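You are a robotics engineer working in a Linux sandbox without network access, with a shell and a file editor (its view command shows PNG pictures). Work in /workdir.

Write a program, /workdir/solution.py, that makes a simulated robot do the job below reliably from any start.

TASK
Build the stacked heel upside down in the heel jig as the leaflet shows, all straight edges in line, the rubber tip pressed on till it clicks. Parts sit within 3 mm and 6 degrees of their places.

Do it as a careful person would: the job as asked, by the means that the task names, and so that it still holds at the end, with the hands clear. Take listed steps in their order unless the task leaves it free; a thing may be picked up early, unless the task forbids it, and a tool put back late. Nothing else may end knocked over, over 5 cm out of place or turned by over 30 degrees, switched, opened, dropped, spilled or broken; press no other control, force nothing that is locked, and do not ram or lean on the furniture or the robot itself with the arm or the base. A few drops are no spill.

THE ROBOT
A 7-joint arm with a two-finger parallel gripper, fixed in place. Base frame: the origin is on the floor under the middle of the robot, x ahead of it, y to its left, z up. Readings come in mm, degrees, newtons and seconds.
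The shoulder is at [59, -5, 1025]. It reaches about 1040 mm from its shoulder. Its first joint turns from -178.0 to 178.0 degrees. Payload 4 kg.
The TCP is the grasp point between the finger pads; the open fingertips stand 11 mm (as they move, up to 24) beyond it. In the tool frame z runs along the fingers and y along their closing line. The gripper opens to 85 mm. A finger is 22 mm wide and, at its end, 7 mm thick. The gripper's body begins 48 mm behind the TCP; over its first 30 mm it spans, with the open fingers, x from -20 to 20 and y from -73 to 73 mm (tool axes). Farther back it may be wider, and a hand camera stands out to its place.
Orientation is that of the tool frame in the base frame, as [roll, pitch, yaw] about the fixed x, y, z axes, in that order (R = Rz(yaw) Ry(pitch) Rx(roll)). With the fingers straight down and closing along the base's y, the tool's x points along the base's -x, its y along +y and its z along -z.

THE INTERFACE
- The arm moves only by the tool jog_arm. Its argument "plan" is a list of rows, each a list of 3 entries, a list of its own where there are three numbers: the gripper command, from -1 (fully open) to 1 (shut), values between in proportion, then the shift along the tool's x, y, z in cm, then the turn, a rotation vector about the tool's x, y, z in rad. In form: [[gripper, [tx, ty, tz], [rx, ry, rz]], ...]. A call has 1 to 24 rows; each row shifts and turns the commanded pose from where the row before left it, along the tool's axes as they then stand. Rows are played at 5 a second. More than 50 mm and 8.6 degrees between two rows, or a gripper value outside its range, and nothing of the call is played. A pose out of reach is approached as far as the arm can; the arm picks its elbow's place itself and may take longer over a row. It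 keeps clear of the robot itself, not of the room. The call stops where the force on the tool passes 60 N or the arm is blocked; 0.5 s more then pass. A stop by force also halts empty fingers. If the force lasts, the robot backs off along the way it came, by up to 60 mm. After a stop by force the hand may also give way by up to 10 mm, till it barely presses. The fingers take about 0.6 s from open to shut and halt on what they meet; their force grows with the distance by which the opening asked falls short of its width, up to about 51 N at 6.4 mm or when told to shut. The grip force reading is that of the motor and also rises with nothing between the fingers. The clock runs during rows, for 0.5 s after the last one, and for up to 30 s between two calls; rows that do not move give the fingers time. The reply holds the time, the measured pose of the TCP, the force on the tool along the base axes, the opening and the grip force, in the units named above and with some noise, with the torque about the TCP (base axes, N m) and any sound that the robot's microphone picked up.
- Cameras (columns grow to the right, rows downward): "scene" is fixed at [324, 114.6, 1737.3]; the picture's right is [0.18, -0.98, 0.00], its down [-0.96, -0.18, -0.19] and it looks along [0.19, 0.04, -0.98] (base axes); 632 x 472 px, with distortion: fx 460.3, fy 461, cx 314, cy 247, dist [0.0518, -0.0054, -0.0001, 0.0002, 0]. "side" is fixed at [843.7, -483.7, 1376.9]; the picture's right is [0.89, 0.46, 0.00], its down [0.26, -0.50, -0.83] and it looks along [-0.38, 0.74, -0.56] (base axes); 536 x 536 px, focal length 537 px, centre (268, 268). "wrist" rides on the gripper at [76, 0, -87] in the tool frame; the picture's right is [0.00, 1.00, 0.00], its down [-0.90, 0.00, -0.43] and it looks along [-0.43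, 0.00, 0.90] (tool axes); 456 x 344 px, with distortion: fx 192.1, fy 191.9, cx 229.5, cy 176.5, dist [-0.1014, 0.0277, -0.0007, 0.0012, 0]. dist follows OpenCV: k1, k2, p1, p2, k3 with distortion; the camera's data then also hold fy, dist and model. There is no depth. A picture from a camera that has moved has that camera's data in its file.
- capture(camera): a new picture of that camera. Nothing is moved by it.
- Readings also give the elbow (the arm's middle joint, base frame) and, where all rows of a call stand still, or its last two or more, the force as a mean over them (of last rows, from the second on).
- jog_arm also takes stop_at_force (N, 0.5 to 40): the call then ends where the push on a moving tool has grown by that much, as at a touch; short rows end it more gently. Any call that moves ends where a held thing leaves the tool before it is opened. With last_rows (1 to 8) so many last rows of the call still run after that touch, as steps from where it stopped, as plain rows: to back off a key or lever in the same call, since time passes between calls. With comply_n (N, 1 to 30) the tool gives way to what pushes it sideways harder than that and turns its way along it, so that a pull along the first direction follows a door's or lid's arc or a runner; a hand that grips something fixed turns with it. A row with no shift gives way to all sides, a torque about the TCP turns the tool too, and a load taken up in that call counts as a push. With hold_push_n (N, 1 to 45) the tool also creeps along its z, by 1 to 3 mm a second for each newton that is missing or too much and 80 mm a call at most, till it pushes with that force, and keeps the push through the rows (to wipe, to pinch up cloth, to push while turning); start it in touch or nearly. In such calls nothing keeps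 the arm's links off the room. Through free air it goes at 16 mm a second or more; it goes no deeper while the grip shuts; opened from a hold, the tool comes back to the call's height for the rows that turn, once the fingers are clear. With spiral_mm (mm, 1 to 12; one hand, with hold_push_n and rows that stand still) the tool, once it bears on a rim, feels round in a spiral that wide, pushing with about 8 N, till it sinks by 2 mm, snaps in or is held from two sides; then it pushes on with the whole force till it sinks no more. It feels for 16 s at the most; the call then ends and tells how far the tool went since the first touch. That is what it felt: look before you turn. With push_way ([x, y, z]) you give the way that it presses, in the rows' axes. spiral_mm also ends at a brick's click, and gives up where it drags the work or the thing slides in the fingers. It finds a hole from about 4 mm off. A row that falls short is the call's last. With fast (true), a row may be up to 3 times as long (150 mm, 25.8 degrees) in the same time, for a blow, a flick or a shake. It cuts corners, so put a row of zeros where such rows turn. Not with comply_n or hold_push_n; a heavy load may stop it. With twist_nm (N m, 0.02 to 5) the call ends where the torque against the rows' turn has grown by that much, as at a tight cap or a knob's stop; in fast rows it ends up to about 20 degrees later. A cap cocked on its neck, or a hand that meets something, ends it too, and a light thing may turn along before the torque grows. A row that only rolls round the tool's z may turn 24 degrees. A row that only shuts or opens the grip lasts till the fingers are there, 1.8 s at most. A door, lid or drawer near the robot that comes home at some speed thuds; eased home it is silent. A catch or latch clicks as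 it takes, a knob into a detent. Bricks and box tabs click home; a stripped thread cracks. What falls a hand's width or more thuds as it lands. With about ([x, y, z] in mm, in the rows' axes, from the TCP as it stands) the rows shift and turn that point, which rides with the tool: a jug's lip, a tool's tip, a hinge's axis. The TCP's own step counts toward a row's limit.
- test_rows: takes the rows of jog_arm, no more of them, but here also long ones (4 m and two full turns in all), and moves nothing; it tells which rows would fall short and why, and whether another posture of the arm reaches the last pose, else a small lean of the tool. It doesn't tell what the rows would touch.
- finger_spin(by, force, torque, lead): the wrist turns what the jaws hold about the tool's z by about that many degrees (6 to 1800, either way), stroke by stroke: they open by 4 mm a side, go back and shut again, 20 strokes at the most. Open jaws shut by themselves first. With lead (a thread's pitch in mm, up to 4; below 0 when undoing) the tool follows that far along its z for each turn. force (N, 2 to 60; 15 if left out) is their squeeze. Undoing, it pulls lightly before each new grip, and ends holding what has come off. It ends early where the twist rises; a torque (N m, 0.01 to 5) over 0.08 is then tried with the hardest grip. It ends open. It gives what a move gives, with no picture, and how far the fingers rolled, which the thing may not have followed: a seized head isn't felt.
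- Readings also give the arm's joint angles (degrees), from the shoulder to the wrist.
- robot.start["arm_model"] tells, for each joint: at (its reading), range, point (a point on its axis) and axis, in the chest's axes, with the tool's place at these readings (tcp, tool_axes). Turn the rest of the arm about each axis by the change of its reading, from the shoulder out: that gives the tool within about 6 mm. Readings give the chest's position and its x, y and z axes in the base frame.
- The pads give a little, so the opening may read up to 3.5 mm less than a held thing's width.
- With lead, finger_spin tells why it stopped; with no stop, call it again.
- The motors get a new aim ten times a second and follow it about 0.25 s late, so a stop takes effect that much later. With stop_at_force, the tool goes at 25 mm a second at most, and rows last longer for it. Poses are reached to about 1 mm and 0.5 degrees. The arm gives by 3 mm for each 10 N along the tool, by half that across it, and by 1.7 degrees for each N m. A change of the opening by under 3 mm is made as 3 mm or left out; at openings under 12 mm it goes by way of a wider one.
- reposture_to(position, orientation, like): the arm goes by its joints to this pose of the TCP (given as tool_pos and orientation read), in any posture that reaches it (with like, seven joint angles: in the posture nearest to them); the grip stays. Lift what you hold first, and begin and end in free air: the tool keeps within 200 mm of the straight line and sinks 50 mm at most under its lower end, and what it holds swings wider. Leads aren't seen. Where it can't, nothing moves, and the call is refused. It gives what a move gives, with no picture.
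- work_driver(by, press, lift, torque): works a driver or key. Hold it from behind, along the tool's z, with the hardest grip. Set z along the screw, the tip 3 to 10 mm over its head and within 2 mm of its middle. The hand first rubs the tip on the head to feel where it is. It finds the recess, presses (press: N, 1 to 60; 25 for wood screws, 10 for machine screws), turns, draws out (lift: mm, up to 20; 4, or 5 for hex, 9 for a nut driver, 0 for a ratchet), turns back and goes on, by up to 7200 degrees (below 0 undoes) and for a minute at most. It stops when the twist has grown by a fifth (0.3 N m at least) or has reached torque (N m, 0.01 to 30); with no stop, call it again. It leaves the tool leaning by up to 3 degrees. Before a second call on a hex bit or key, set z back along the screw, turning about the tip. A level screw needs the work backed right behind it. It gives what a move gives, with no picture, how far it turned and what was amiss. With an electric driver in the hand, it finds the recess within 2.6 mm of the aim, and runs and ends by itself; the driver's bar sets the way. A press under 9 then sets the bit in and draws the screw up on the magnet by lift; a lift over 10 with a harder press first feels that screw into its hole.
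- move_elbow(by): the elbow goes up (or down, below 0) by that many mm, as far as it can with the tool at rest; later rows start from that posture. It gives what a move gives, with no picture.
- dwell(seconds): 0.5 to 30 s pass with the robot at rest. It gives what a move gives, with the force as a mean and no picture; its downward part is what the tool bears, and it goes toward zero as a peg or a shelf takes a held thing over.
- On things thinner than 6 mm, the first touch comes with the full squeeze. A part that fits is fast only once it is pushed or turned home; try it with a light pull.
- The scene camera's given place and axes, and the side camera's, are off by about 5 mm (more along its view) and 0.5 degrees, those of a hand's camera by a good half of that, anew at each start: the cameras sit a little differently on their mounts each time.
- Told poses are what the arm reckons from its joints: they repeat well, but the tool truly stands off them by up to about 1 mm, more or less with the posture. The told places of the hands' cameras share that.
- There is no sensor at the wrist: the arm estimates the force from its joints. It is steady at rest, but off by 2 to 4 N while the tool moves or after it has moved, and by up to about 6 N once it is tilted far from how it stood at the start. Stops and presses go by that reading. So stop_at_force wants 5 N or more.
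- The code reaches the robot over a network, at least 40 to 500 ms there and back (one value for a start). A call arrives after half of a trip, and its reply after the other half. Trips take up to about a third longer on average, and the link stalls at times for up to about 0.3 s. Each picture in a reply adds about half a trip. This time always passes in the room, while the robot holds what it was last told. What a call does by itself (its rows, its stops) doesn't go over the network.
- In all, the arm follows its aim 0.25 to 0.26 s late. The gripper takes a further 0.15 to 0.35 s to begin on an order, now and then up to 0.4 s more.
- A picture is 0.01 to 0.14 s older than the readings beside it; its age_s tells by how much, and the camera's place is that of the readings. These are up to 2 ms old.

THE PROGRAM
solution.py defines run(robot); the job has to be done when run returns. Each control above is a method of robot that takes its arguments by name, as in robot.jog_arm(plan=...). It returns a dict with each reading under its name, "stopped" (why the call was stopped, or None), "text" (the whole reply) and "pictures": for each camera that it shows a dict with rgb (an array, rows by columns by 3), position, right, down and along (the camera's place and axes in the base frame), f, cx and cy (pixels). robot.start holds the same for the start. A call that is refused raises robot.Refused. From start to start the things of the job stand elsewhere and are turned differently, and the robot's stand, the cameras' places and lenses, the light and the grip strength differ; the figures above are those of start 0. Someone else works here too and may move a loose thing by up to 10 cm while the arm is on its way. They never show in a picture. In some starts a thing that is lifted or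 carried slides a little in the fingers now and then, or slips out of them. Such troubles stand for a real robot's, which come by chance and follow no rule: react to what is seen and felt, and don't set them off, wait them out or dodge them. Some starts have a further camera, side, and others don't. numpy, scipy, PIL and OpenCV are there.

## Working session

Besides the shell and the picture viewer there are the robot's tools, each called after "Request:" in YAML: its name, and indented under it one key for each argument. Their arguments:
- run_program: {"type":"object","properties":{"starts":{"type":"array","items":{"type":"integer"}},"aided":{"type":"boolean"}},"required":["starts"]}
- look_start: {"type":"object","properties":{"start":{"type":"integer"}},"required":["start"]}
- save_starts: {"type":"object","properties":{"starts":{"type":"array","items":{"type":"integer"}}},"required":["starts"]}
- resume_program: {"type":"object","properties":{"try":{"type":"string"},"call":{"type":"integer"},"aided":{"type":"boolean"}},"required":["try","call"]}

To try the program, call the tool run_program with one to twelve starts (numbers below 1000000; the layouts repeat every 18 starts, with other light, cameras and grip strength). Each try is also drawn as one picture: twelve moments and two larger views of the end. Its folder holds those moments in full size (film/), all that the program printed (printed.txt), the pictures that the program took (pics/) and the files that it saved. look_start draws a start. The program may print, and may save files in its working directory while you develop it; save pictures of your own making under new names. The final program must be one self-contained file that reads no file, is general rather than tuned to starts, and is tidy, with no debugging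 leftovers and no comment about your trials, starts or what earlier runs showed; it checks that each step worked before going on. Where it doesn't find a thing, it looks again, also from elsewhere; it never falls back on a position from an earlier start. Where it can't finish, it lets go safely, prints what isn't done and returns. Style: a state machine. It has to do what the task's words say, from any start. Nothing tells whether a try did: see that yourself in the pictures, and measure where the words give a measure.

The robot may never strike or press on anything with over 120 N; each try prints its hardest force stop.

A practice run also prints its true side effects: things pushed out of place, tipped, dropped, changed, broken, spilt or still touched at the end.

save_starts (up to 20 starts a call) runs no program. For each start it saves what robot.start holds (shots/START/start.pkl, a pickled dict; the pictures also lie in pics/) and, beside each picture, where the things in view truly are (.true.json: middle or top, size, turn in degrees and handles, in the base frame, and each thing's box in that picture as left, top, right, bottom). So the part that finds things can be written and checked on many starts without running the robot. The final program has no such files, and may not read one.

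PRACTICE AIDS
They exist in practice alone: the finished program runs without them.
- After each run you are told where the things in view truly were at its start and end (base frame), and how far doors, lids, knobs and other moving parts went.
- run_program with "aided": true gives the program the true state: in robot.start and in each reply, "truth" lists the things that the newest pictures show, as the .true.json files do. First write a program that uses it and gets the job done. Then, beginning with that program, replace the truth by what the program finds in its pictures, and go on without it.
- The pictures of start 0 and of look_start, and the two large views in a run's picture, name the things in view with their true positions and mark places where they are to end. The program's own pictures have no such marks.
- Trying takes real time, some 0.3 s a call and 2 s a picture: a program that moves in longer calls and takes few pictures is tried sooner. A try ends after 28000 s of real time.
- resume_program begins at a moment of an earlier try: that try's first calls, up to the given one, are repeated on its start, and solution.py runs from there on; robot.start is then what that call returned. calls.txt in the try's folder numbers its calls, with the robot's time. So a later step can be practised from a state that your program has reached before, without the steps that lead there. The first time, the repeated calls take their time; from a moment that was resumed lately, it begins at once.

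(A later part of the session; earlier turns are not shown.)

Request:
run_program:
  starts: [15]
  aided: true

```text
start 15: the program ran to its end; ended at 433 s after 366 calls; force stops 0; side effects: none; picture: runs/013_start15/film.png
truly, at the start (base frame, mm): heel seat middle [465.0, 214.0, 769.0], turned 139.0 degrees; heel lift middle [714.0, 182.0, 744.0], turned 0.0 degrees; heel lift middle [350.0, 264.0, 744.0], turned 135.0 degrees; heel lift middle [704.0, -60.0, 744.0], turned -122.0 degrees; heel lift middle [436.0, 371.0, 744.0], turned -28.0 degrees; heel lift middle [521.0, 161.0, 744.0], turned -56.0 degrees; rubber heel tip middle [570.0, 39.0, 745.0], turned 160.0 degrees; letter t type middle [276.0, 446.0, 752.0], turned -35.0 degrees; letter s type middle [318.0, 488.0, 752.0], turned -40.0 degrees; letter a type middle [233.0, 488.0, 752.0], turned 135.0 degrees; letter u type middle [276.0, 530.0, 752.0], turned -130.0 degrees; letter r type middle [361.0, 530.0, 752.0], turned 131.0 degrees; letter e type middle [318.0, 573.0, 752.0], turned 45.0 degrees; thumb nut middle [375.0, 601.0, 747.0], turned -135.0 degrees; type chase middle [150.0, 659.0, 760.0], turned -45.0 degrees
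truly, at the end (base frame, mm): heel seat middle [585.0, 259.0, 781.0], turned -45.0 degrees; heel lift middle [584.0, 259.0, 770.0], turned -45.0 degrees; heel lift middle [583.0, 258.0, 778.0], turned -44.0 degrees; heel lift middle [583.0, 257.0, 786.0], turned -45.0 degrees; heel lift middle [582.0, 256.0, 794.0], turned -45.0 degrees; heel lift middle [582.0, 256.0, 802.0], turned -45.0 degrees; rubber heel tip middle [581.0, 255.0, 812.0], turned -46.0 degrees; leaflet middle [688.0, 496.0, 873.0], turned -54.0 degrees; letter t type middle [276.0, 446.0, 752.0], turned -35.0 degrees; letter s type middle [318.0, 488.0, 752.0], turned -40.0 degrees; letter r type middle [361.0, 530.0, 752.0], turned 131.0 degrees; letter a type middle [233.0, 488.0, 752.0], turned 135.0 degrees; letter u type middle [276.0, 530.0, 752.0], turned -130.0 degrees; thumb nut middle [375.0, 601.0, 747.0], turned -135.0 degrees; letter e type middle [318.0, 573.0, 752.0], turned 45.0 degrees
9 free [-0.62  0.43  0.46 -0.35  0.28 -0.71] 0.9
[400 p72] line [-0.23  0.07 -0.36 -0.16  0.07 -0.6 ]
[404 p73] entry (0, 0) False [ 0.34  0.12 56.46 -0.16  0.1  -0.09] [1.1, -0.9, 1.5]
[406 p73] down [-0.08 -0.44 56.03 -0.23  0.07 -0.09] home 54 [-0.6, -1.0, -0.1]
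[411 p74] top [ 0.79 -0.34  0.    0.    0.   -0.45] 0.78
[417 p74] touch 1.8809121883737134 _force: [0.6, -1.5, 1.4]
mean force: [0.65, -1.5, 1.35]
moment: [0.13, 0.14, 0.1]
opening: 0.0
grasp_force: 32.8
joint angles: [34.9, 47.8, 17.3, 73.6, -14.7, 60.5, 28.4]
elbow: [319.8, 174.0, 1306.1]
chest position: [0.1, -0.0, 1024.7]
chest axes: [[1.0, 0.0, 0.0], [0.0, 1.0, 0.0], [0.0, 0.0, 1.0]]
[418 p74] press 1.78 [-0.2, -1.9, 4.6] 0 ['joint angles', 'elbow', "joints allow a turn about the tool's z of", 'chest position', 'chest axes', 'truth', 'pictures']
[420 p74] press 1.64 [1.0, -1.2, 6.7] 0 ['joint angles', 'elbow', "joints allow a turn about the tool's z of", 'chest position', 'chest axes', 'truth', 'pictures']
[421 p74] press 1.56 [-1.5, -2.5, 11.0] 0 ['joint angles', 'elbow', "joints allow a turn about the tool's z of", 'chest position', 'chest axes', 'truth', 'pictures']
[422 p74] press 1.54 [-0.1, -1.6, 11.5] 0 ['joint angles', 'elbow', "joints allow a turn about the tool's z of", 'chest position', 'chest axes', 'truth', 'pictures']
[423 p74] press 1.46 [-1.7, -2.9, 16.3] 0 ['joint angles', 'elbow', "joints allow a turn about the tool's z of", 'chest position', 'chest axes', 'truth', 'pictures']
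[425 p74] press 1.34 [-1.5, -1.9, 18.8] 0 ['joint angles', 'elbow', "joints allow a turn about the tool's z of", 'chest position', 'chest axes', 'truth', 'pictures']
[425 p74]    ! {'heard': 'snap'} [582.4, 255.1, 840.3] 0.0 [34.8, 47.9, 17.2, 73.7, -14.6, 60.2, 28.4]
[426 p74] press 0.36 [-2.2, -1.8, 19.1] 0 ['joint angles', 'elbow', "joints allow a turn about the tool's z of", 'chest position', 'chest axes', 'heard', 'truth', 'pictures']
[427 p74] press 0.36 [-2.4, -2.5, 25.2] 0 ['joint angles', 'elbow', "joints allow a turn about the tool's z of", 'chest position', 'chest axes', 'truth', 'pictures']
[428 p74] press 0.24 [-4.7, -2.2, 25.5] 0 ['joint angles', 'elbow', "joints allow a turn about the tool's z of", 'chest position', 'chest axes', 'truth', 'pictures']
[430 p74] press 0.26 [-5.5, -3.6, 28.3] 0 ['joint angles', 'elbow', "joints allow a turn about the tool's z of", 'chest position', 'chest axes', 'truth', 'pictures']
[433 p75] top [-0.54 -0.42  0.    0.    0.    0.92] 0.87
[433 p75] DONE
```

```bash
cd /workdir; grep -v "\] jig \[[0-9][0-9][0-9]\|\] pre\|\] ground True" runs/013_start15/printed.txt | cut -d']' -f2- | cut -c1-130 | head -75
```

```text
 mount [  0.68  -0.25 -11.39  -0.16   0.15   0.03] [580.16 254.32 739.64] -44.94
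 grasp 90 0 12 True
 shut 58.1 58.0 [-0.1  -0.02  0.    0.    0.    0.04] 0.78
 held [-0.02  0.21 -0.2 ] 0.75 free [ 0.07 -0.23 -0.74  0.36 -0.12 -0.24] 0.76
 jig [-0.09  0.08  0.    0.    0.    0.05] 0.97
 held [ 0.1  -0.12 -0.13] 0.78 free [ 0.11 -0.37 -0.59  0.34 -0.07 -0.16] 0.76
 line [ 0.19  0.02 -0.53 -0.08  0.03 -0.34]
 entry (0, 0) False [-0.09 -0.31  2.77 -0.08  0.04  0.16] [-1.4, -1.2, 1.3]
 down [-0.15  0.38  0.54  0.09  0.04  0.18] home 0 [-2.6, -3.3, 8.9]
 top [0.29 1.17 0.   0.   0.   0.36] 0.66
 pins [-0.04 -0.13  0.    0.    0.   -0.21] 0.56
 The heel seat is in place.
 grasp 90 0 12 True
 shut 56.2 56.0 [ 0.12 -0.01  0.    0.    0.    0.04] 0.84
 held [ 0.14 -0.03 -0.08] 0.88 free [ 0.03 -0.81 -1.19 -0.21 -0.08  0.02] 0.9
 top [-0.15  0.42  0.    0.    0.   -0.03] 0.64
 pins [ 0.27 -0.2   0.    0.    0.    0.01] 0.59
 held [ 0.07  0.14 -0.1 ] 0.83 free [-0.05 -0.49 -0.91  0.05  0.19 -0.01] 0.86
 line [ 0.74  0.68  0.79 -0.23 -0.04 -0.1 ]
 entry (0, 0) False [-0.26  0.16 55.06 -0.21 -0.03 -0.1 ] [-0.6, -0.2, 1.5]
 down [-0.4   0.43 14.42  0.47 -0.16 -0.1 ] home 14 [-1.0, -2.5, 6.1]
 top [-0.34  0.71  0.    0.    0.   -0.13] 0.97
 pins [-0.   -0.39  0.    0.    0.    0.02] 0.81
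 The brown lift is in place.
 grasp 0 0 12 True
 shut 56.2 56.0 [-0.04 -0.28  0.    0.    0.    0.37] 0.77
 held [ 0.04 -0.11 -0.28] 0.83 free [-0.65  0.09 -1.13  0.12 -0.22 -0.34] 0.91
 top [ 0.32  0.13  0.    0.    0.   -1.71] 0.65
 pins [ 0.03 -0.2   0.    0.    0.    0.15] 0.49
 held [0.18 0.14 0.08] 0.93 free [-0.5   0.25 -1.01 -0.16 -0.05 -0.13] 0.96
 line [ 1.04  0.32 -0.29 -0.02  0.16  0.07]
 entry (0, 0) True [-0.21  0.32 58.45 -0.02  0.19  0.09] [-0.1, -0.7, 0.6]
 held [-0.18 -0.22  0.06] 0.8 free [-0.89  0.04 -1.09  0.08 -0.34 -0.05] 0.89
 top [ 1.17 -0.46  0.    0.    0.    1.56] 0.58
 pins [-0.35  0.06  0.    0.    0.    0.06] 0.54
 held [ 0.14  0.26 -0.27] 0.93 free [-0.54  0.38 -1.04 -0.25 -0.05 -0.19] 0.96
 line [ 1.06  0.69 -0.01 -0.07 -0.02 -0.41]
 entry (0, 0) False [-0.55  0.24 55.61 -0.07 -0.    0.1 ] [0.4, -0.5, 2.1]
 down [-0.64  0.48 22.89 -0.03  0.07  0.12] home 22 [-0.7, 0.4, 6.7]
 top [-0.27  1.32  0.    0.    0.   -1.69] 0.76
 pins [-0.05 -0.43  0.    0.    0.    0.08] 0.51
 The cream lift is in place.
 grasp 90 0 12 True
 shut 51.9 52.0 [-0.14  0.15  0.    0.    0.   -0.16] 0.87
 held [-0.01  0.18  0.1 ] 0.86 free [-0.02 -0.7  -1.1   0.21 -0.21  0.3 ] 0.94
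 top [-0.41 -0.6   0.    0.    0.    1.18] 0.85
 pins [-0.3   0.24  0.    0.    0.   -0.02] 0.37
 held [ 0.1  -0.03  0.2 ] 0.87 free [-0.02 -0.86 -1.12 -0.05 -0.1   0.14] 0.9
 line [ 0.33  0.15  0.13 -0.24  0.1   0.36]
 entry (0, 0) False [-0.08  0.08 55.13  0.14 -0.25 -0.16] [0.6, 0.6, 0.8]
 down [-0.12  0.36 30.6   0.39  0.09 -0.19] home 30 [-0.5, -2.2, 5.9]
 top [ 0.01  0.04  0.    0.    0.   -0.21] 0.89
 pins [-0.33 -0.02  0.    0.    0.   -0.01] 0.81
 The red lift is in place.
 grasp 90 0 12 True
 shut 49.9 50.0 [ 0.04 -0.02  0.    0.    0.   -0.08] 0.9
 held [-0.    0.16  0.41] 0.93 free [ 0.04 -0.24 -0.53  0.34  0.22  0.21] 0.93
 top [0.26 0.06 0.   0.   0.   0.04] 0.88
 pins [-0.28  0.04  0.    0.    0.    0.06] 0.81
 held [0.01 0.03 0.08] 0.95 free [-0.01 -0.17 -0.31  0.33  0.21 -0.04] 0.93
 line [ 0.43 -0.14  0.36  0.13 -0.28 -0.31]
 entry (0, 0) True [-0.24  0.42 57.69 -0.25  0.06  0.2 ] [0.9, -1.3, 0.9]
 held [ 0.02 -0.05 -0.16] 0.95 free [ 0.04 -0.4  -0.49  0.37  0.03 -0.22] 0.95
 top [ 0.29 -0.05  0.    0.    0.   -0.06] 0.89
 pins [-0.2   0.08  0.    0.    0.    0.03] 0.74
 held [-0.02  0.03  0.08] 0.94 free [-0.03 -0.23 -0.4   0.25  0.14 -0.04] 0.94
 line [0.32 0.3  0.28 0.13 0.13 0.15]
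 entry (0, 0) False [ 0.39 -0.19 55.17 -0.25 -0.25  0.15] [0.7, -0.7, 0.7]
 down [-0.26 -0.05 38.04 -0.08 -0.15  0.17] home 38 [-1.4, -0.8, 5.9]
 top [-0.02  1.32  0.    0.    0.   -2.11] 0.71
 pins [-0.08 -0.16  0.    0.    0.   -0.14] 0.33
 The tan lift is in place.
 grasp 90 0 12 True
 shut 48.0 48.0 [ 0.77 -0.61  0.    0.    0.   -0.58] 0.93
 held [-0.15  0.29  0.32] 0.89 free [-0.15 -0.68 -1.15  0.49 -0.02  0.32] 0.92
```

```bash
cd /workdir && cat build.sh && wc -l src/*.py && cat src/a_geometry.py src/c_arm.py
```

```text
#!/bin/bash
cd /workdir
if [ "$1" = final ]; then cat src/[a-y]_*.py | grep -v '# DEV$' > solution.py; else cat src/*.py > solution.py; fi
python -c "import ast;ast.parse(open('solution.py').read())" && wc -l solution.py
  250 src/a_geometry.py
  316 src/b_vision.py
  145 src/c_arm.py
  198 src/d_bench.py
  393 src/e_job.py
   45 src/z_dev.py
 1347 total
"""Builds the stacked heel upside down in its jig: seat, five lifts, rubber tip.

Lengths are in mm and angles in degrees. A pose is a 4 x 4 matrix in the base frame. The frame of
a part has its origin on its underside, midway between its holes, with y toward the round end.
"""
import itertools
from dataclasses import dataclass
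from enum import Enum, auto

import cv2
import numpy as np
from scipy import ndimage
from scipy.optimize import least_squares, linear_sum_assignment
from scipy.spatial.transform import Rotation

# ------------------------------------------------------------------ the things of the job

BENCH_HEIGHT = 740.0                # first guess only: the fingers feel for the true height
PIN_LINE, WAIST = 24.0, 26.0        # from the straight edge to the holes and to the widest place
PIN_X, PIN_RADIUS, PIN_TOP, HOLE_RADIUS = 11.0, 3.1, 58.0, 4.25
PLATE_TOP, POCKET_FLOOR, POCKET_PLAY = 17.0, 12.0, 1.9
PLATE_HALF, EAR_END, EAR_HALF, EAR_TOP = (54.3, 49.1), 74.0, 12.0, 8.0


@dataclass(frozen=True)
class Part:
    name: str
    width: float
    height: float
    colour: tuple                   # log(R/G), log(B/G), log(brightness), relative to the bench

    @property
    def length(self):
        return self.width + 2

    @property
    def middle(self):
        return np.array([0.0, self.length / 2 - PIN_LINE, 0.0])


SEAT = Part("heel seat", 58, 14, (0.25, -0.29, -0.24))
TIP = Part("rubber tip", 46, 10, (0.04, -0.01, -1.05))
LEAFLET_ORDER = (
    SEAT,
    Part("brown lift", 56, 8, (0.29, -0.15, -0.58)),
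    Part("cream lift", 54, 8, (0.04, -0.08, 0.20)),
    Part("red lift", 52, 8, (0.77, 0.01, -0.50)),
    Part("tan lift", 50, 8, (0.19, -0.26, -0.05)),
    Part("blue lift", 48, 8, (-0.18, 0.35, -0.45)),
    TIP,
)

# ------------------------------------------------------------------ poses


def make_pose(position, angles=(0, 0, 0)):
    pose = np.eye(4)
    pose[:3, :3] = Rotation.from_euler("xyz", angles, degrees=True).as_matrix()
    pose[:3, 3] = position
    return pose


def twist(six):
    """The small motion given by a shift and a rotation vector."""
    pose = np.eye(4)
    pose[:3, :3] = cv2.Rodrigues(np.radians(np.asarray(six[3:], float)))[0]
    pose[:3, 3] = six[:3]
    return pose


def untwist(pose):
    return np.r_[pose[:3, 3], Rotation.from_matrix(pose[:3, :3]).as_rotvec(degrees=True)]


def shifted(pose, by):
    pose = pose.copy()
    pose[:3, 3] += by
    return pose


def raised(pose, by):
    return shifted(pose, (0, 0, by))


def apply(pose, points):
    return np.asarray(points, float) @ pose[:3, :3].T + pose[:3, 3]


def inv(pose):
    return np.linalg.inv(pose)


def yaw_of(pose):
    return np.degrees(np.arctan2(pose[1, 0], pose[0, 0]))


def tilt_of(pose):
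    return np.degrees(np.arccos(min(1.0, abs(pose[2, 2]))))


def wrap(angle):
    return (angle + 180) % 360 - 180


def heading(yaw):
    return np.array([np.cos(np.radians(yaw)), np.sin(np.radians(yaw)), 0.0])


def gap(a, b):
    """The level distance between two poses."""
    return np.hypot(*(a[:2, 3] - b[:2, 3]))


def at_height(points, z):
    return np.c_[points, np.broadcast_to(z, len(points))]


# ------------------------------------------------------------------ shapes and their visible edges


def heel_polygon(width, grown=0.0):
    half, length = width / 2, width + 2
    arc = np.linspace(0, np.pi, 41)
    corner = 0.94 * half + grown
    back = np.c_[(half + grown) * np.cos(arc), WAIST + (length - WAIST + grown) * np.sin(arc)]
    return np.r_[[[-corner, -grown], [corner, -grown]], back] - [0, PIN_LINE]


def box_polygon(half_x, half_y):
    return np.array([[-1, -1], [1, -1], [1, 1], [-1, 1]]) * [half_x, half_y]


def along_polygon(polygon, spacing, corner_gap=1.5):
    """Evenly spaced points of an anticlockwise polygon, away from corners, with outward normals."""
    steps = np.roll(polygon, -1, 0) - polygon
    lengths = np.linalg.norm(steps, axis=1)
    ways = steps / lengths[:, None]
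    begins = np.r_[0, np.cumsum(lengths)]
    run = np.arange(spacing / 2, begins[-1], spacing)
    side = np.searchsorted(begins, run, "right") - 1
    points = polygon[side] + ways[side] * (run - begins[side])[:, None]
    corners = polygon[(ways * np.roll(ways, 1, 0)).sum(1) < 0.7]
    keep = np.linalg.norm(points[:, None] - corners, axis=2).min(1, initial=np.inf) > corner_gap
    return points[keep], (ways[side][:, ::-1] * [1, -1])[keep]


def pin_circles(radius, count=12):
    angle = np.arange(count) * 2 * np.pi / count
    normals = np.tile(np.c_[np.cos(angle), np.sin(angle)], (2, 1))
    return np.repeat([[-PIN_X, 0], [PIN_X, 0]], count, 0) + radius * normals, normals


def level_edge(points, normals, z, weight):
    """Rows of [point, tangent, weight], the form in which every shape gives its edges."""
    tangents = at_height(normals[:, ::-1] * [-1, 1], 0)
    return np.c_[at_height(points, z), tangents, np.broadcast_to(weight, len(points))]


def pin_edges(eye, lowest):
    """The rims and the flanks of the seat's pins, from the height `lowest` up."""
    rows = [level_edge(*pin_circles(PIN_RADIUS), PIN_TOP - 0.3, 1.0)]
    for x in (-PIN_X, PIN_X):
        sight = np.array([x, 0]) - eye[:2]
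        if np.hypot(*sight) > 0.2 * (eye[2] - PIN_TOP):
            across = sight[::-1] * [-1, 1] / np.hypot(*sight) * PIN_RADIUS
            for z, side in itertools.product(np.arange(PIN_TOP - 3, lowest + 3, -6), (-1, 1)):
                rows.append([[x + side * across[0], side * across[1], z, 0, 0, 1, 1.0]])
    return np.vstack(rows)


class PartShape:
    def __init__(self, part, threaded=False):
        self.part, self.threaded = part, threaded
        self.middle = part.middle
        self.points, self.normals = along_polygon(heel_polygon(part.width), 2.0)

    def edges(self, eye, focal):
        """The edges seen from `eye`. A wall that shows as a sliver gives a doubtful edge."""
        part, points, normals = self.part, self.points, self.normals
        sight = eye - at_height(points, part.height)
        wall = focal * part.height * (sight[:, :2] * normals).sum(1) / (sight ** 2).sum(1)
        sliver = (wall > 0.5) & (wall < 3.5) & (part is not TIP)
        level = np.where(wall > 0, 0.0, part.height)
        rows = [level_edge(points, normals, level, np.where(sliver, 0.3, 1.0))]
        if part is SEAT:
            rows.append(pin_edges(eye, part.height) * [1, 1, 1, 1, 1, 1, 0.5])
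        elif part is not TIP and not self.threaded:
            rows.append(level_edge(*pin_circles(HOLE_RADIUS), part.height, 0.7))
        return np.vstack(rows)


class PinShape:
    middle = np.zeros(3)

    def __init__(self, covered):
        self.covered = covered

    def edges(self, eye, focal):
        return pin_edges(eye, self.covered)


class JigShape:
    middle = np.zeros(3)

    def __init__(self):
        self.pocket = along_polygon(heel_polygon(SEAT.width, POCKET_PLAY), 3.0)
        self.plate = along_polygon(box_polygon(*PLATE_HALF), 5.0, corner_gap=10.0)

    def edges(self, eye, focal):
        """The rims that hide what lies behind them count most."""
        rows = []
        for (points, normals), outward in ((self.pocket, -1), (self.plate, 1)):
            facing = outward * ((eye[:2] - points) * normals).sum(1) > 0
            rows.append(level_edge(points, normals, PLATE_TOP, np.where(facing, 0.6, 1.0)))
        return np.vstack(rows)


def finger_reach(opening):
    """How far the fingertips stand beyond the TCP: they swing on links as the gripper shuts."""
    return np.sqrt(57.5 ** 2 - (opening / 2 - 5.5) ** 2) - 33.0




def finger_drop(pose, opening):
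    """How far the lowest corner of the fingertips lies under the TCP."""
    down = -pose[2, :3]
    return finger_reach(opening) * down[2] + 11 * abs(down[0]) + opening / 2 * abs(down[1])


def box_points(x, y, z, spacing):
    runs = [np.linspace(low, high, int((high - low) / spacing) + 2) for low, high in (x, y, z)]
    return np.array(list(itertools.product(*runs)))


def hand_points(opening):
    """Points that fill the hand, in the tool frame: fingers, links, body, wrist and cameras."""
    half, tip = opening / 2, finger_reach(opening)
    side = np.vstack([box_points((-11, 11), (half, half + 7.5), (tip - 37, tip), 4),
                      box_points((-20, 20), (half, half + 22), (-48, tip - 37), 8),
                      box_points((-22, 22), (0, 75), (-80, -46), 12),
                      box_points((-60, 46), (0, 46), (-220, -74), 20),
                      box_points((46, 98), (0, 18), (-120, -74), 12),
                      box_points((46, 88), (0, 52), (-150, -120), 15)])
    return np.vstack([side, side * [1, -1, 1]])


def part_points(part):
    rim = along_polygon(heel_polygon(part.width), 4.0, corner_gap=0)[0]
    return np.vstack([at_height(rim, 0), at_height(rim, part.height)])


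# ------------------------------------------------------------------ the arm

FULL_OPENING = 85.0
WRIST_BEHIND_TCP, WRIST_RANGE, ROLL_RANGE = 309.5, (290.0, 712.0), 165.0
ROW_SHIFT, ROW_TURN, ROWS_PER_CALL = 40.0, 7.5, 24


class Trouble(Exception):
    """A step has not worked; the message says what was seen or felt."""


def tool_pose(position, yaw, lean=0.0):
    """Fingers down and the camera toward `yaw`; `lean` points the fingers that way, too."""
    return make_pose(position, (180, 0, yaw)) @ twist([0, 0, 0, 0, lean, 0])


def between(a, b, share):
    six = untwist(inv(a) @ b)
    return a @ twist(share * six)


class Arm:
    def __init__(self, robot):
        self.robot, self.reading = robot, robot.start
        joints = np.array(robot.start["arm_model"]["point"]) + robot.start["chest position"]
        self.shoulder = np.r_[joints[0, :2], joints[1, 2]]
        self.aim = self.pose            # the commanded pose, from which the next rows start
        self.opening_asked = min(self.opening, FULL_OPENING)
        self.held_width = None
        self.clicks = 0

    @property
    def pose(self):
        return make_pose(self.reading["tool_pos"], self.reading["orientation"])

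    @property
    def opening(self):
        return self.reading["opening"]

    @property
    def fingertips(self):
        """The height of the lowest point of the fingers."""
        return self.pose[2, 3] - finger_drop(self.pose, self.opening)

    def wrist(self, pose):
        """The wrist's level distance and bearing from the shoulder, and its height over it."""
        x, y, z = apply(pose, (0, 0, -WRIST_BEHIND_TCP)) - self.shoulder
        return np.hypot(x, y), np.degrees(np.arctan2(y, x)), z

    def roll(self, pose):
        """About how far the last joint is turned at that pose."""
        return wrap(yaw_of(pose) - self.wrist(pose)[1])

    def reaches(self, pose, spare=0.0):
        radius, _, height = self.wrist(pose)
        return (WRIST_RANGE[0] + spare < np.hypot(radius, height) < WRIST_RANGE[1] - spare
                and abs(self.roll(pose)) < ROLL_RANGE - spare / 2)

    def arc_to(self, target):
        """Poses on an arc round the shoulder, turning the way that the last joint can go."""
        start, last_joint = self.aim, self.reading["joint angles"][6]
        first = np.array([*self.wrist(start)[:2], last_joint + wrap(self.roll(start) - last_joint)])
        last = np.array([*self.wrist(target)[:2], self.roll(target)])
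        leans = [make_pose((0, 0, 0), (0, 0, -yaw_of(pose))) @ pose for pose in (start, target)]
        poses = []
        for share in np.linspace(0, 1, 25):
            radius, bearing, roll = first + share * (last - first)
            pose = make_pose((0, 0, 0), (0, 0, bearing + roll)) @ between(*leans, share)
            pose[:3, 3] = self.shoulder + radius * heading(bearing) + WRIST_BEHIND_TCP * pose[:3, 2]
            pose[2, 3] = start[2, 3] + share * (target[2, 3] - start[2, 3])
            poses.append(pose)
        return poses

    def take(self, reply):
        self.reading = reply
        self.clicks += "click" in reply["text"].lower()
        if self.held_width is not None and self.opening < self.held_width / 2:
            self.held_width, self.aim = None, self.pose
            raise Trouble("the part slipped out of the fingers")

    def play(self, poses, **options):
        """Goes through the poses, one row each. Tells whether the rows ran to their end."""
        grip = 1 - 2 * self.opening_asked / FULL_OPENING
        for first in range(0, len(poses), ROWS_PER_CALL):
            rows = []
            for pose in poses[first:first + ROWS_PER_CALL]:
                six, self.aim = untwist(inv(self.aim) @ pose), pose
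                rows.append([grip, (six[:3] / 10).tolist(), np.radians(six[3:]).tolist()])
            self.take(self.robot.jog_arm(plan=rows, **options))
            if self.reading["stopped"] or "out of reach" in self.reading["text"]:
                self.aim = self.pose
                return False
        return True

    def follow(self, poses):
        """Goes along the poses in free air, in even rows."""
        poses = [self.aim, *poses]
        steps = np.array([untwist(inv(a) @ b) for a, b in zip(poses, poses[1:])])
        rows = np.maximum(np.linalg.norm(steps[:, :3], axis=1) / ROW_SHIFT,
                          np.linalg.norm(steps[:, 3:], axis=1) / ROW_TURN)
        run = np.r_[0, np.cumsum(rows + 1e-6)]
        places = np.interp(np.linspace(0, run[-1], int(run[-1]) + 2)[1:], run, range(len(poses)))
        legs = np.minimum(places.astype(int), len(poses) - 2)
        path = [between(poses[leg], poses[leg + 1], at - leg) for leg, at in zip(legs, places)]
        if not self.play(path) or np.linalg.norm(self.pose[:3, 3] - self.aim[:3, 3]) > 8:
            self.aim = self.pose
            raise Trouble("the arm did not get where it was sent")
        self.aim = between(self.aim, self.pose, 0.4)

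    def move(self, target):
        self.follow([target])

    def feel_down(self, depth, pace=1.5, force=6.0):
        """Goes down until the hand or its load touches something. Tells whether it did."""
        start, slow = self.aim, min(depth, 8.0)
        depths = np.r_[np.linspace(0, depth - slow, int(np.ceil((depth - slow) / 4)) + 1)[1:],
                       np.linspace(depth - slow, depth, int(np.ceil(slow / pace)) + 1)[1:]]
        if self.play([raised(start, -each) for each in depths], stop_at_force=force):
            return False
        self.aim = raised(start, self.pose[2, 3] - start[2, 3])
        return True

    def open_to(self, opening):
        self.held_width = None
        if opening != self.opening_asked:
            self.opening_asked = opening
            self.play([self.aim])

    def shut_on(self, width):
        """Tells whether the fingers have closed on something of that width."""
        self.open_to(0.0)
        self.rest()
        if not width - 6 < self.opening < width + 3:
            return False
        self.held_width = width
        return True

    def rest(self):
        self.take(self.robot.dwell(seconds=0.5))

    def picture(self, camera):
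        self.rest()
        return self.robot.capture(camera=camera)["pictures"][camera]
```

```bash
cd /workdir && cat src/b_vision.py
```

```text
# ------------------------------------------------------------------ pictures


class View:
    """A picture and its camera. `mount` corrects the told place of the camera. For the hand's
    camera, `tool` and `opening` tell where the gripper is in the way."""

    def __init__(self, picture, mount=None, tool=None, opening=None):
        self.told = np.eye(4)
        self.told[:3] = np.array([picture[key] for key in ("right", "down", "along", "position")]).T
        self.pose = self.told if mount is None else self.told @ mount
        self.focal = np.array([picture["f"], picture.get("fy", picture["f"])], float)
        self.centre = np.array([picture["cx"], picture["cy"]], float)
        self.lens = np.asarray(picture.get("dist", np.zeros(5)), float)
        self.tool, self.opening = tool, opening
        self.image = cv2.GaussianBlur(np.asarray(picture["rgb"], np.float32), (0, 0), 0.6)
        self.tensor = structure_tensor(self.image)
        self.clear = np.pad(np.ones(np.subtract(self.image.shape[:2], 8), np.uint8), 4)

    def cover(self, points):
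        """Marks what lies behind these points as out of sight."""
        hull = cv2.convexHull(np.round(self.project(points)).astype(np.int32))
        cv2.fillConvexPoly(self.clear, hull, 0)
        cv2.polylines(self.clear, [hull], True, 0, 7)

    @property
    def eye(self):
        return self.pose[:3, 3]

    def project(self, points, pose=None):
        pose = self.pose if pose is None else pose
        seen = (points - pose[:3, 3]) @ pose[:3, :3]
        depth = np.maximum(seen[..., 2], 1e-3)
        x, y = np.clip(seen[..., 0] / depth, -2, 2), np.clip(seen[..., 1] / depth, -2, 2)
        k1, k2, p1, p2, k3 = self.lens
        r2 = x * x + y * y
        gain = 1 + r2 * (k1 + r2 * (k2 + r2 * k3))
        bent = (x * gain + 2 * p1 * x * y + p2 * (r2 + 2 * x * x),
                y * gain + p1 * (r2 + 2 * y * y) + 2 * p2 * x * y)
        return np.stack(bent, -1) * self.focal + self.centre

    def shows(self, points):
        pixels = np.clip(np.round(self.project(points)), 0, np.subtract(self.clear.shape[::-1], 1))
        shown = self.clear[pixels[..., 1].astype(int), pixels[..., 0].astype(int)] > 0
        if self.tool is not None:
            to_tool = inv(self.tool)
            eye, ends = apply(to_tool, self.eye), apply(to_tool, points)
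            for face in (-12.0, 0.0, 12.0):
                share = (eye[0] - face) / np.maximum(eye[0] - ends[..., 0], 1e-6)
                crossing = eye + share[..., None] * (ends - eye)
                aside, ahead = np.abs(crossing[..., 1]) - self.opening / 2, crossing[..., 2]
                fingers = (aside > -1.5) & (ahead < finger_reach(self.opening) + 2)
                links = (aside > -8) & (ahead < -30)
                shown &= (share > 1.1) | ~(fingers | links | (ahead < -46))
        return shown

    def colours(self, points):
        return sample(self.image, self.project(points))

    def normals(self, points, tangents):
        way = self.project(points + 0.1 * tangents) - self.project(points)
        return way[:, ::-1] * [1, -1] / (np.linalg.norm(way, axis=1, keepdims=True) + 1e-9)

    def edges_of(self, shape, pose):
        """The points, their normals in the picture and their weights, of the edges in sight."""
        rows = shape.edges(apply(inv(pose), self.eye), self.focal[0])
        rows = rows[self.shows(apply(pose, rows[:, :3]))]
        normals = self.normals(apply(pose, rows[:, :3]), rows[:, 3:6] @ pose[:3, :3].T)
        return rows[:, :3], normals, rows[:, 6]


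def structure_tensor(image):
    gx, gy = (cv2.Sobel(image, cv2.CV_32F, dx, 1 - dx, scale=1 / 8) for dx in (1, 0))
    tensor = np.dstack([(gx * gx).sum(2), (gx * gy).sum(2), (gy * gy).sum(2)])
    return cv2.GaussianBlur(tensor, (0, 0), 0.7)


def sample(image, pixels, how=cv2.INTER_CUBIC):
    grid = pixels.astype(np.float32).reshape(len(pixels), -1, 2)
    values = cv2.remap(image, grid, None, how, borderMode=cv2.BORDER_REPLICATE)
    return values.reshape(*pixels.shape[:-1], -1)


class Grid:
    """A level square of cells; rows run along the base's y and columns along its x."""

    def __init__(self, centre, half, cell):
        self.corner, self.cell = np.asarray(centre[:2], float) - half, cell
        run = np.arange(0, 2 * half + cell / 2, cell)
        self.xy = np.stack(np.meshgrid(run, run), -1) + self.corner

    def points(self, z):
        return np.dstack([self.xy, np.full(self.xy.shape[:2], z)])

    def cells(self, points):
        return (points[..., :2] - self.corner) / self.cell

    def fill(self, image, pose, polygon, value):
        corners = np.round(self.cells(apply(pose, at_height(polygon, 0))) * 16).astype(np.int32)
        cv2.fillPoly(image, [corners], value, shift=4)


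# ------------------------------------------------------------------ colours


def log_colour(rgb):
    red, green, blue = np.moveaxis(np.log(np.maximum(rgb, 0) + 4), -1, 0)
    return np.stack([red - green, blue - green, (red + green + blue) / 3], -1)


def bench_colour(view, grid, level):
    """The commonest light colour on the grid."""
    points = grid.points(level)
    colours = log_colour(view.colours(points))[view.shows(points)]
    light = colours[colours[:, 2] > np.percentile(colours[:, 2], 90) - 0.7]
    light = light[::1 + len(light) // 4000]
    trials = light[::1 + len(light) // 150]
    alike = (np.abs(light - trials[:, None]) < [0.025, 0.025, 0.2]).all(2)
    return np.median(light[alike[alike.sum(1).argmax()]], 0)


def colour_distance(part, colour):
    """Gloss may pale a colour and shadow may darken it, but its hue stays."""
    strength = np.hypot(*part.colour[:2])
    way = np.array(part.colour[:2]) / strength
    off = colour - part.colour
    return np.linalg.norm([off[:2] @ way / (0.04 + 0.13 * strength),
                           off[:2] @ [-way[1], way[0]] / 0.035,
                           off[2] / (0.12 if off[2] > 0 else 0.28)])


def top_colour(view, part, pose):
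    x, y = np.meshgrid(np.linspace(-0.38, 0.38, 9), np.linspace(0.12, 0.72, 9))
    spots = np.c_[x.ravel() * part.width, y.ravel() * part.length - PIN_LINE]
    return np.median(log_colour(view.colours(apply(pose, at_height(spots, part.height)))), 0)


# ------------------------------------------------------------------ fitting shapes to edges

FLAT = (20, 20, 0, 0, 0, 20)        # how far a pose may give in a fit: x, y, z and the turns


@dataclass
class Fit:
    pose: np.ndarray
    support: float                  # the share of the shape's edges that the picture confirms


def edge_score(tensor, normals):
    """Near 1 on a clear edge with that normal, near 0 or less elsewhere."""
    nx, ny = normals[..., 0], normals[..., 1]
    across = tensor[..., 0] * nx * nx + 2 * tensor[..., 1] * nx * ny + tensor[..., 2] * ny * ny
    total = tensor[..., 0] + tensor[..., 2]
    return np.maximum(2 * across - total, 0) ** 2 / (total + 1e-6) / (total + 8 * np.sqrt(total) + 8)


def search(view, shape, pose, reach, turns):
    """The best of the poses shifted by up to `reach` in their own plane and turned by `turns`."""
    step = 1.2 * np.linalg.norm(view.eye - pose[:3, 3]) / view.focal[0]
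    run = np.arange(-np.ceil(reach / step), np.ceil(reach / step) + 1) * step
    shifts = np.array([(x, y, 0) for x in run for y in run]) @ pose[:3, :3].T
    best = (-np.inf, pose)
    for turn in turns:
        trial = pose @ twist([*shape.middle, 0, 0, turn]) @ twist([*-shape.middle, 0, 0, 0])
        points, normals, weights = (each[::2] for each in view.edges_of(shape, trial))
        if len(points) >= 8:
            pixels = view.project(apply(trial, points) + shifts[:, None])
            scores = edge_score(sample(view.tensor, pixels, cv2.INTER_LINEAR), normals) @ weights
            score = scores.max() / (weights.sum() + 3)
            if score > best[0]:
                best = (score, shifted(trial, shifts[scores.argmax()]))
    return best[1]


def find_edges(view, pixels, normals, gate):
    """For each pixel, the edge within `gate` along its normal, and whether there is one."""
    run = np.arange(-gate - 1.25, gate + 1.3, 0.25)
    line = pixels[:, None] + run[:, None] * normals[:, None]
    side = normals[:, None, ::-1] * [1, -1]
    profile = sum(sample(view.image, line + k * side) for k in (-0.9, 0, 0.9)) / 3
    slope = np.linalg.norm(profile[:, 8:] - profile[:, :-8], axis=2)
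    before, here, after, run = slope[:, :-2], slope[:, 1:-1], slope[:, 2:], run[5:-5]
    peaks = (here >= before) & (here > after) & (here > 9)
    merit = peaks * np.sqrt(here) * np.exp(-0.5 * (run / gate) ** 2)
    best = np.arange(len(pixels)), merit.argmax(1)
    bend = np.minimum(before - 2 * here + after, -1e-6)
    offset = run[best[1]] + 0.25 * np.clip(0.5 * (before - after) / bend, -1, 1)[best]
    return pixels + offset[:, None] * normals, merit[best] > 0


def match_edges(view, shape, pose, gate):
    points, normals, weights = view.edges_of(shape, pose)
    if len(points) == 0:
        return points, np.zeros((0, 2)), normals, weights, np.zeros(0, bool)
    edges, found = find_edges(view, view.project(apply(pose, points)), normals, gate)
    return points, edges, normals, weights, found


def refine(view, shape, pose, give=FLAT, prior=None, gates=(3.0, 2.0, 1.5, 1.5)):
    """Fits the shape to the picture's edges; `give` weighs its departure from `prior`."""
    prior = pose if prior is None else prior
    free = np.flatnonzero(give)
    stiffness = 1 / np.asarray(give, float)[free]
    six = untwist(inv(prior) @ pose) * (np.asarray(give) > 0)
    nudges = 0.02 * np.eye(6)[free]
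    for gate in gates:
        points, edges, normals, weights, found = match_edges(view, shape, prior @ twist(six), gate)
        if found.sum() < 8:
            return Fit(pose, 0.0)

        def misses(values):
            return ((view.project(apply(prior @ twist(values), points)) - edges) * normals).sum(1)

        for _ in range(4):
            miss = misses(six)
            slopes = np.array([(misses(six + nudge) - miss) / 0.02 for nudge in nudges])
            trust = found * weights / (1 + (miss / (0.3 * gate)) ** 2)
            matrix = (slopes * trust) @ slopes.T + np.diag(stiffness ** 2)
            six[free] -= np.linalg.solve(matrix, slopes @ (trust * miss) + stiffness ** 2 * six[free])
    confirmed = found & (np.abs(misses(six)) < 0.8)
    return Fit(prior @ twist(six), weights @ confirmed / (weights.sum() + 3))


# ------------------------------------------------------------------ finding things


def outline_scores(view, grid, z, outlines, turn_step):
    """For each cell, how well one of the outlines fits there at the height z, and at which yaw."""
    points = grid.points(z)
    tensor = structure_tensor(view.colours(points)) * view.shows(points)[..., None]
    total = tensor[..., 0] + tensor[..., 2]
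    field = np.dstack([tensor[..., 0] - tensor[..., 2], 2 * tensor[..., 1]])
    field = cv2.GaussianBlur(field / (total + 8 * np.sqrt(total) + 8)[..., None], (0, 0), 0.7)
    scores, yaws = np.full(total.shape, -np.inf), np.zeros(total.shape)
    for (rim, normals), yaw in itertools.product(outlines, range(0, 360, turn_step)):
        turn = make_pose((0, 0, 0), (0, 0, yaw))[:2, :2].T
        half = int(np.linalg.norm(rim, axis=1).max() / grid.cell) + 1
        column, row = np.round(rim @ turn / grid.cell).astype(int).T + half
        nx, ny = (normals @ turn).T
        kernel = np.zeros((2 * half + 1, 2 * half + 1, 2), np.float32)
        np.add.at(kernel, (row, column), np.c_[nx * nx - ny * ny, 2 * nx * ny] / len(rim))
        score = sum(cv2.filter2D(field[..., k], -1, kernel[..., k]) for k in (0, 1))
        yaws[score > scores] = yaw
        scores = np.maximum(scores, score)
    return scores, yaws


def peaks_of(scores, spacing, count):
    cells = np.argwhere((scores == ndimage.maximum_filter(scores, spacing)) & (scores > 0.1))
    return sorted(map(tuple, cells), key=lambda cell: -scores[cell])[:count]


def find_jig(view, grid, bench):
    """Looks for the jig anywhere on the grid."""
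    shape = JigShape()
    outline = [np.r_[pocket, plate] for pocket, plate in zip(shape.pocket, shape.plate)]
    scores, yaws = outline_scores(view, grid, bench + PLATE_TOP, [outline], 5)
    fits = [Fit(None, 0.0)]
    for cell in peaks_of(scores, 5, 8):
        pose = make_pose([*grid.xy[cell], bench], (0, 0, yaws[cell]))
        fits.append(refine(view, shape, search(view, shape, pose, 5, (-4, 0, 4))))
    best = max(fits, key=lambda fit: fit.support)
    return best.pose if best.support > 0.6 else None


def likeness(view, part, fit, white):
    """Above 0 where both the outline and the colour are those of the part."""
    off_colour = colour_distance(part, top_colour(view, part, fit.pose) - white)
    return fit.support - 0.5 - 0.02 * off_colour ** 2


def find_parts(view, parts, grid, allowed, level):
    """The poses of those parts that are seen lying flat at the height `level`."""
    points, white = grid.points(level + 8), bench_colour(view, grid, level)
    outlines = [along_polygon(heel_polygon(part.width) - part.middle[:2], 2.0)
                for part in LEAFLET_ORDER[::2]]
    scores, yaws = outline_scores(view, grid, level + 8, outlines, 10)
    cells = peaks_of(scores * allowed, int(60 / grid.cell), 3 * len(parts) + 3)
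    merits, poses = np.zeros((len(parts), len(cells))), {}
    for (i, part), (j, cell) in itertools.product(enumerate(parts), enumerate(cells)):
        middle = make_pose([*points[cell][:2], level], (0, 0, yaws[cell]))
        pose, shape = middle @ make_pose(-part.middle), PartShape(part)
        if colour_distance(part, top_colour(view, part, pose) - white) < 5:
            fit = refine(view, shape, search(view, shape, pose, 5, range(0, 360, 6)))
            merits[i, j], poses[i, j] = max(0, likeness(view, part, fit, white)), fit.pose
    pairs = zip(*linear_sum_assignment(merits, maximize=True))
    return {parts[i]: poses[i, j] for i, j in pairs if merits[i, j] > 0}


def fit_mount(views, poses, level):
    """Finds the hand camera's error and the jig's true pose from views of the jig, in each of
    which it seems to be at one of `poses`. The arm may stand a little off in each view."""
    shape = JigShape()
    guess = make_pose([*np.mean([pose[:2, 3] for pose in poses], 0), level], (0, 0, yaw_of(poses[0])))
    spread = np.r_[3, 3, 5, 0.5, 0.5, 0.5, 50, 50, 50, np.full(3 * len(views), 0.4)]
    values = np.zeros(len(spread))

    def unpack(values):
        jig = guess @ twist([*values[6:8], 0, 0, 0, values[8]])
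        return twist(values[:6]), jig, [shifted(jig, by) for by in values[9:].reshape(-1, 3)]

    def misses(values):
        mount, _, jigs = unpack(values)
        rows = [values / spread]
        for view, jig, (points, edges, normals, weights, found) in zip(views, jigs, matches):
            miss = ((view.project(apply(jig, points), view.told @ mount) - edges) * normals).sum(1)
            rows.append(miss / (1 + (miss / 0.4) ** 2) ** 0.25 * weights * found)
        return np.concatenate(rows)

    for _ in range(3):
        matches = [match_edges(view, shape, pose, 2.0) for view, pose in zip(views, poses)]
        values = least_squares(misses, values).x
        mount, jig, poses = unpack(values)
        for view in views:
            view.pose = view.told @ mount
    return mount, jig
```

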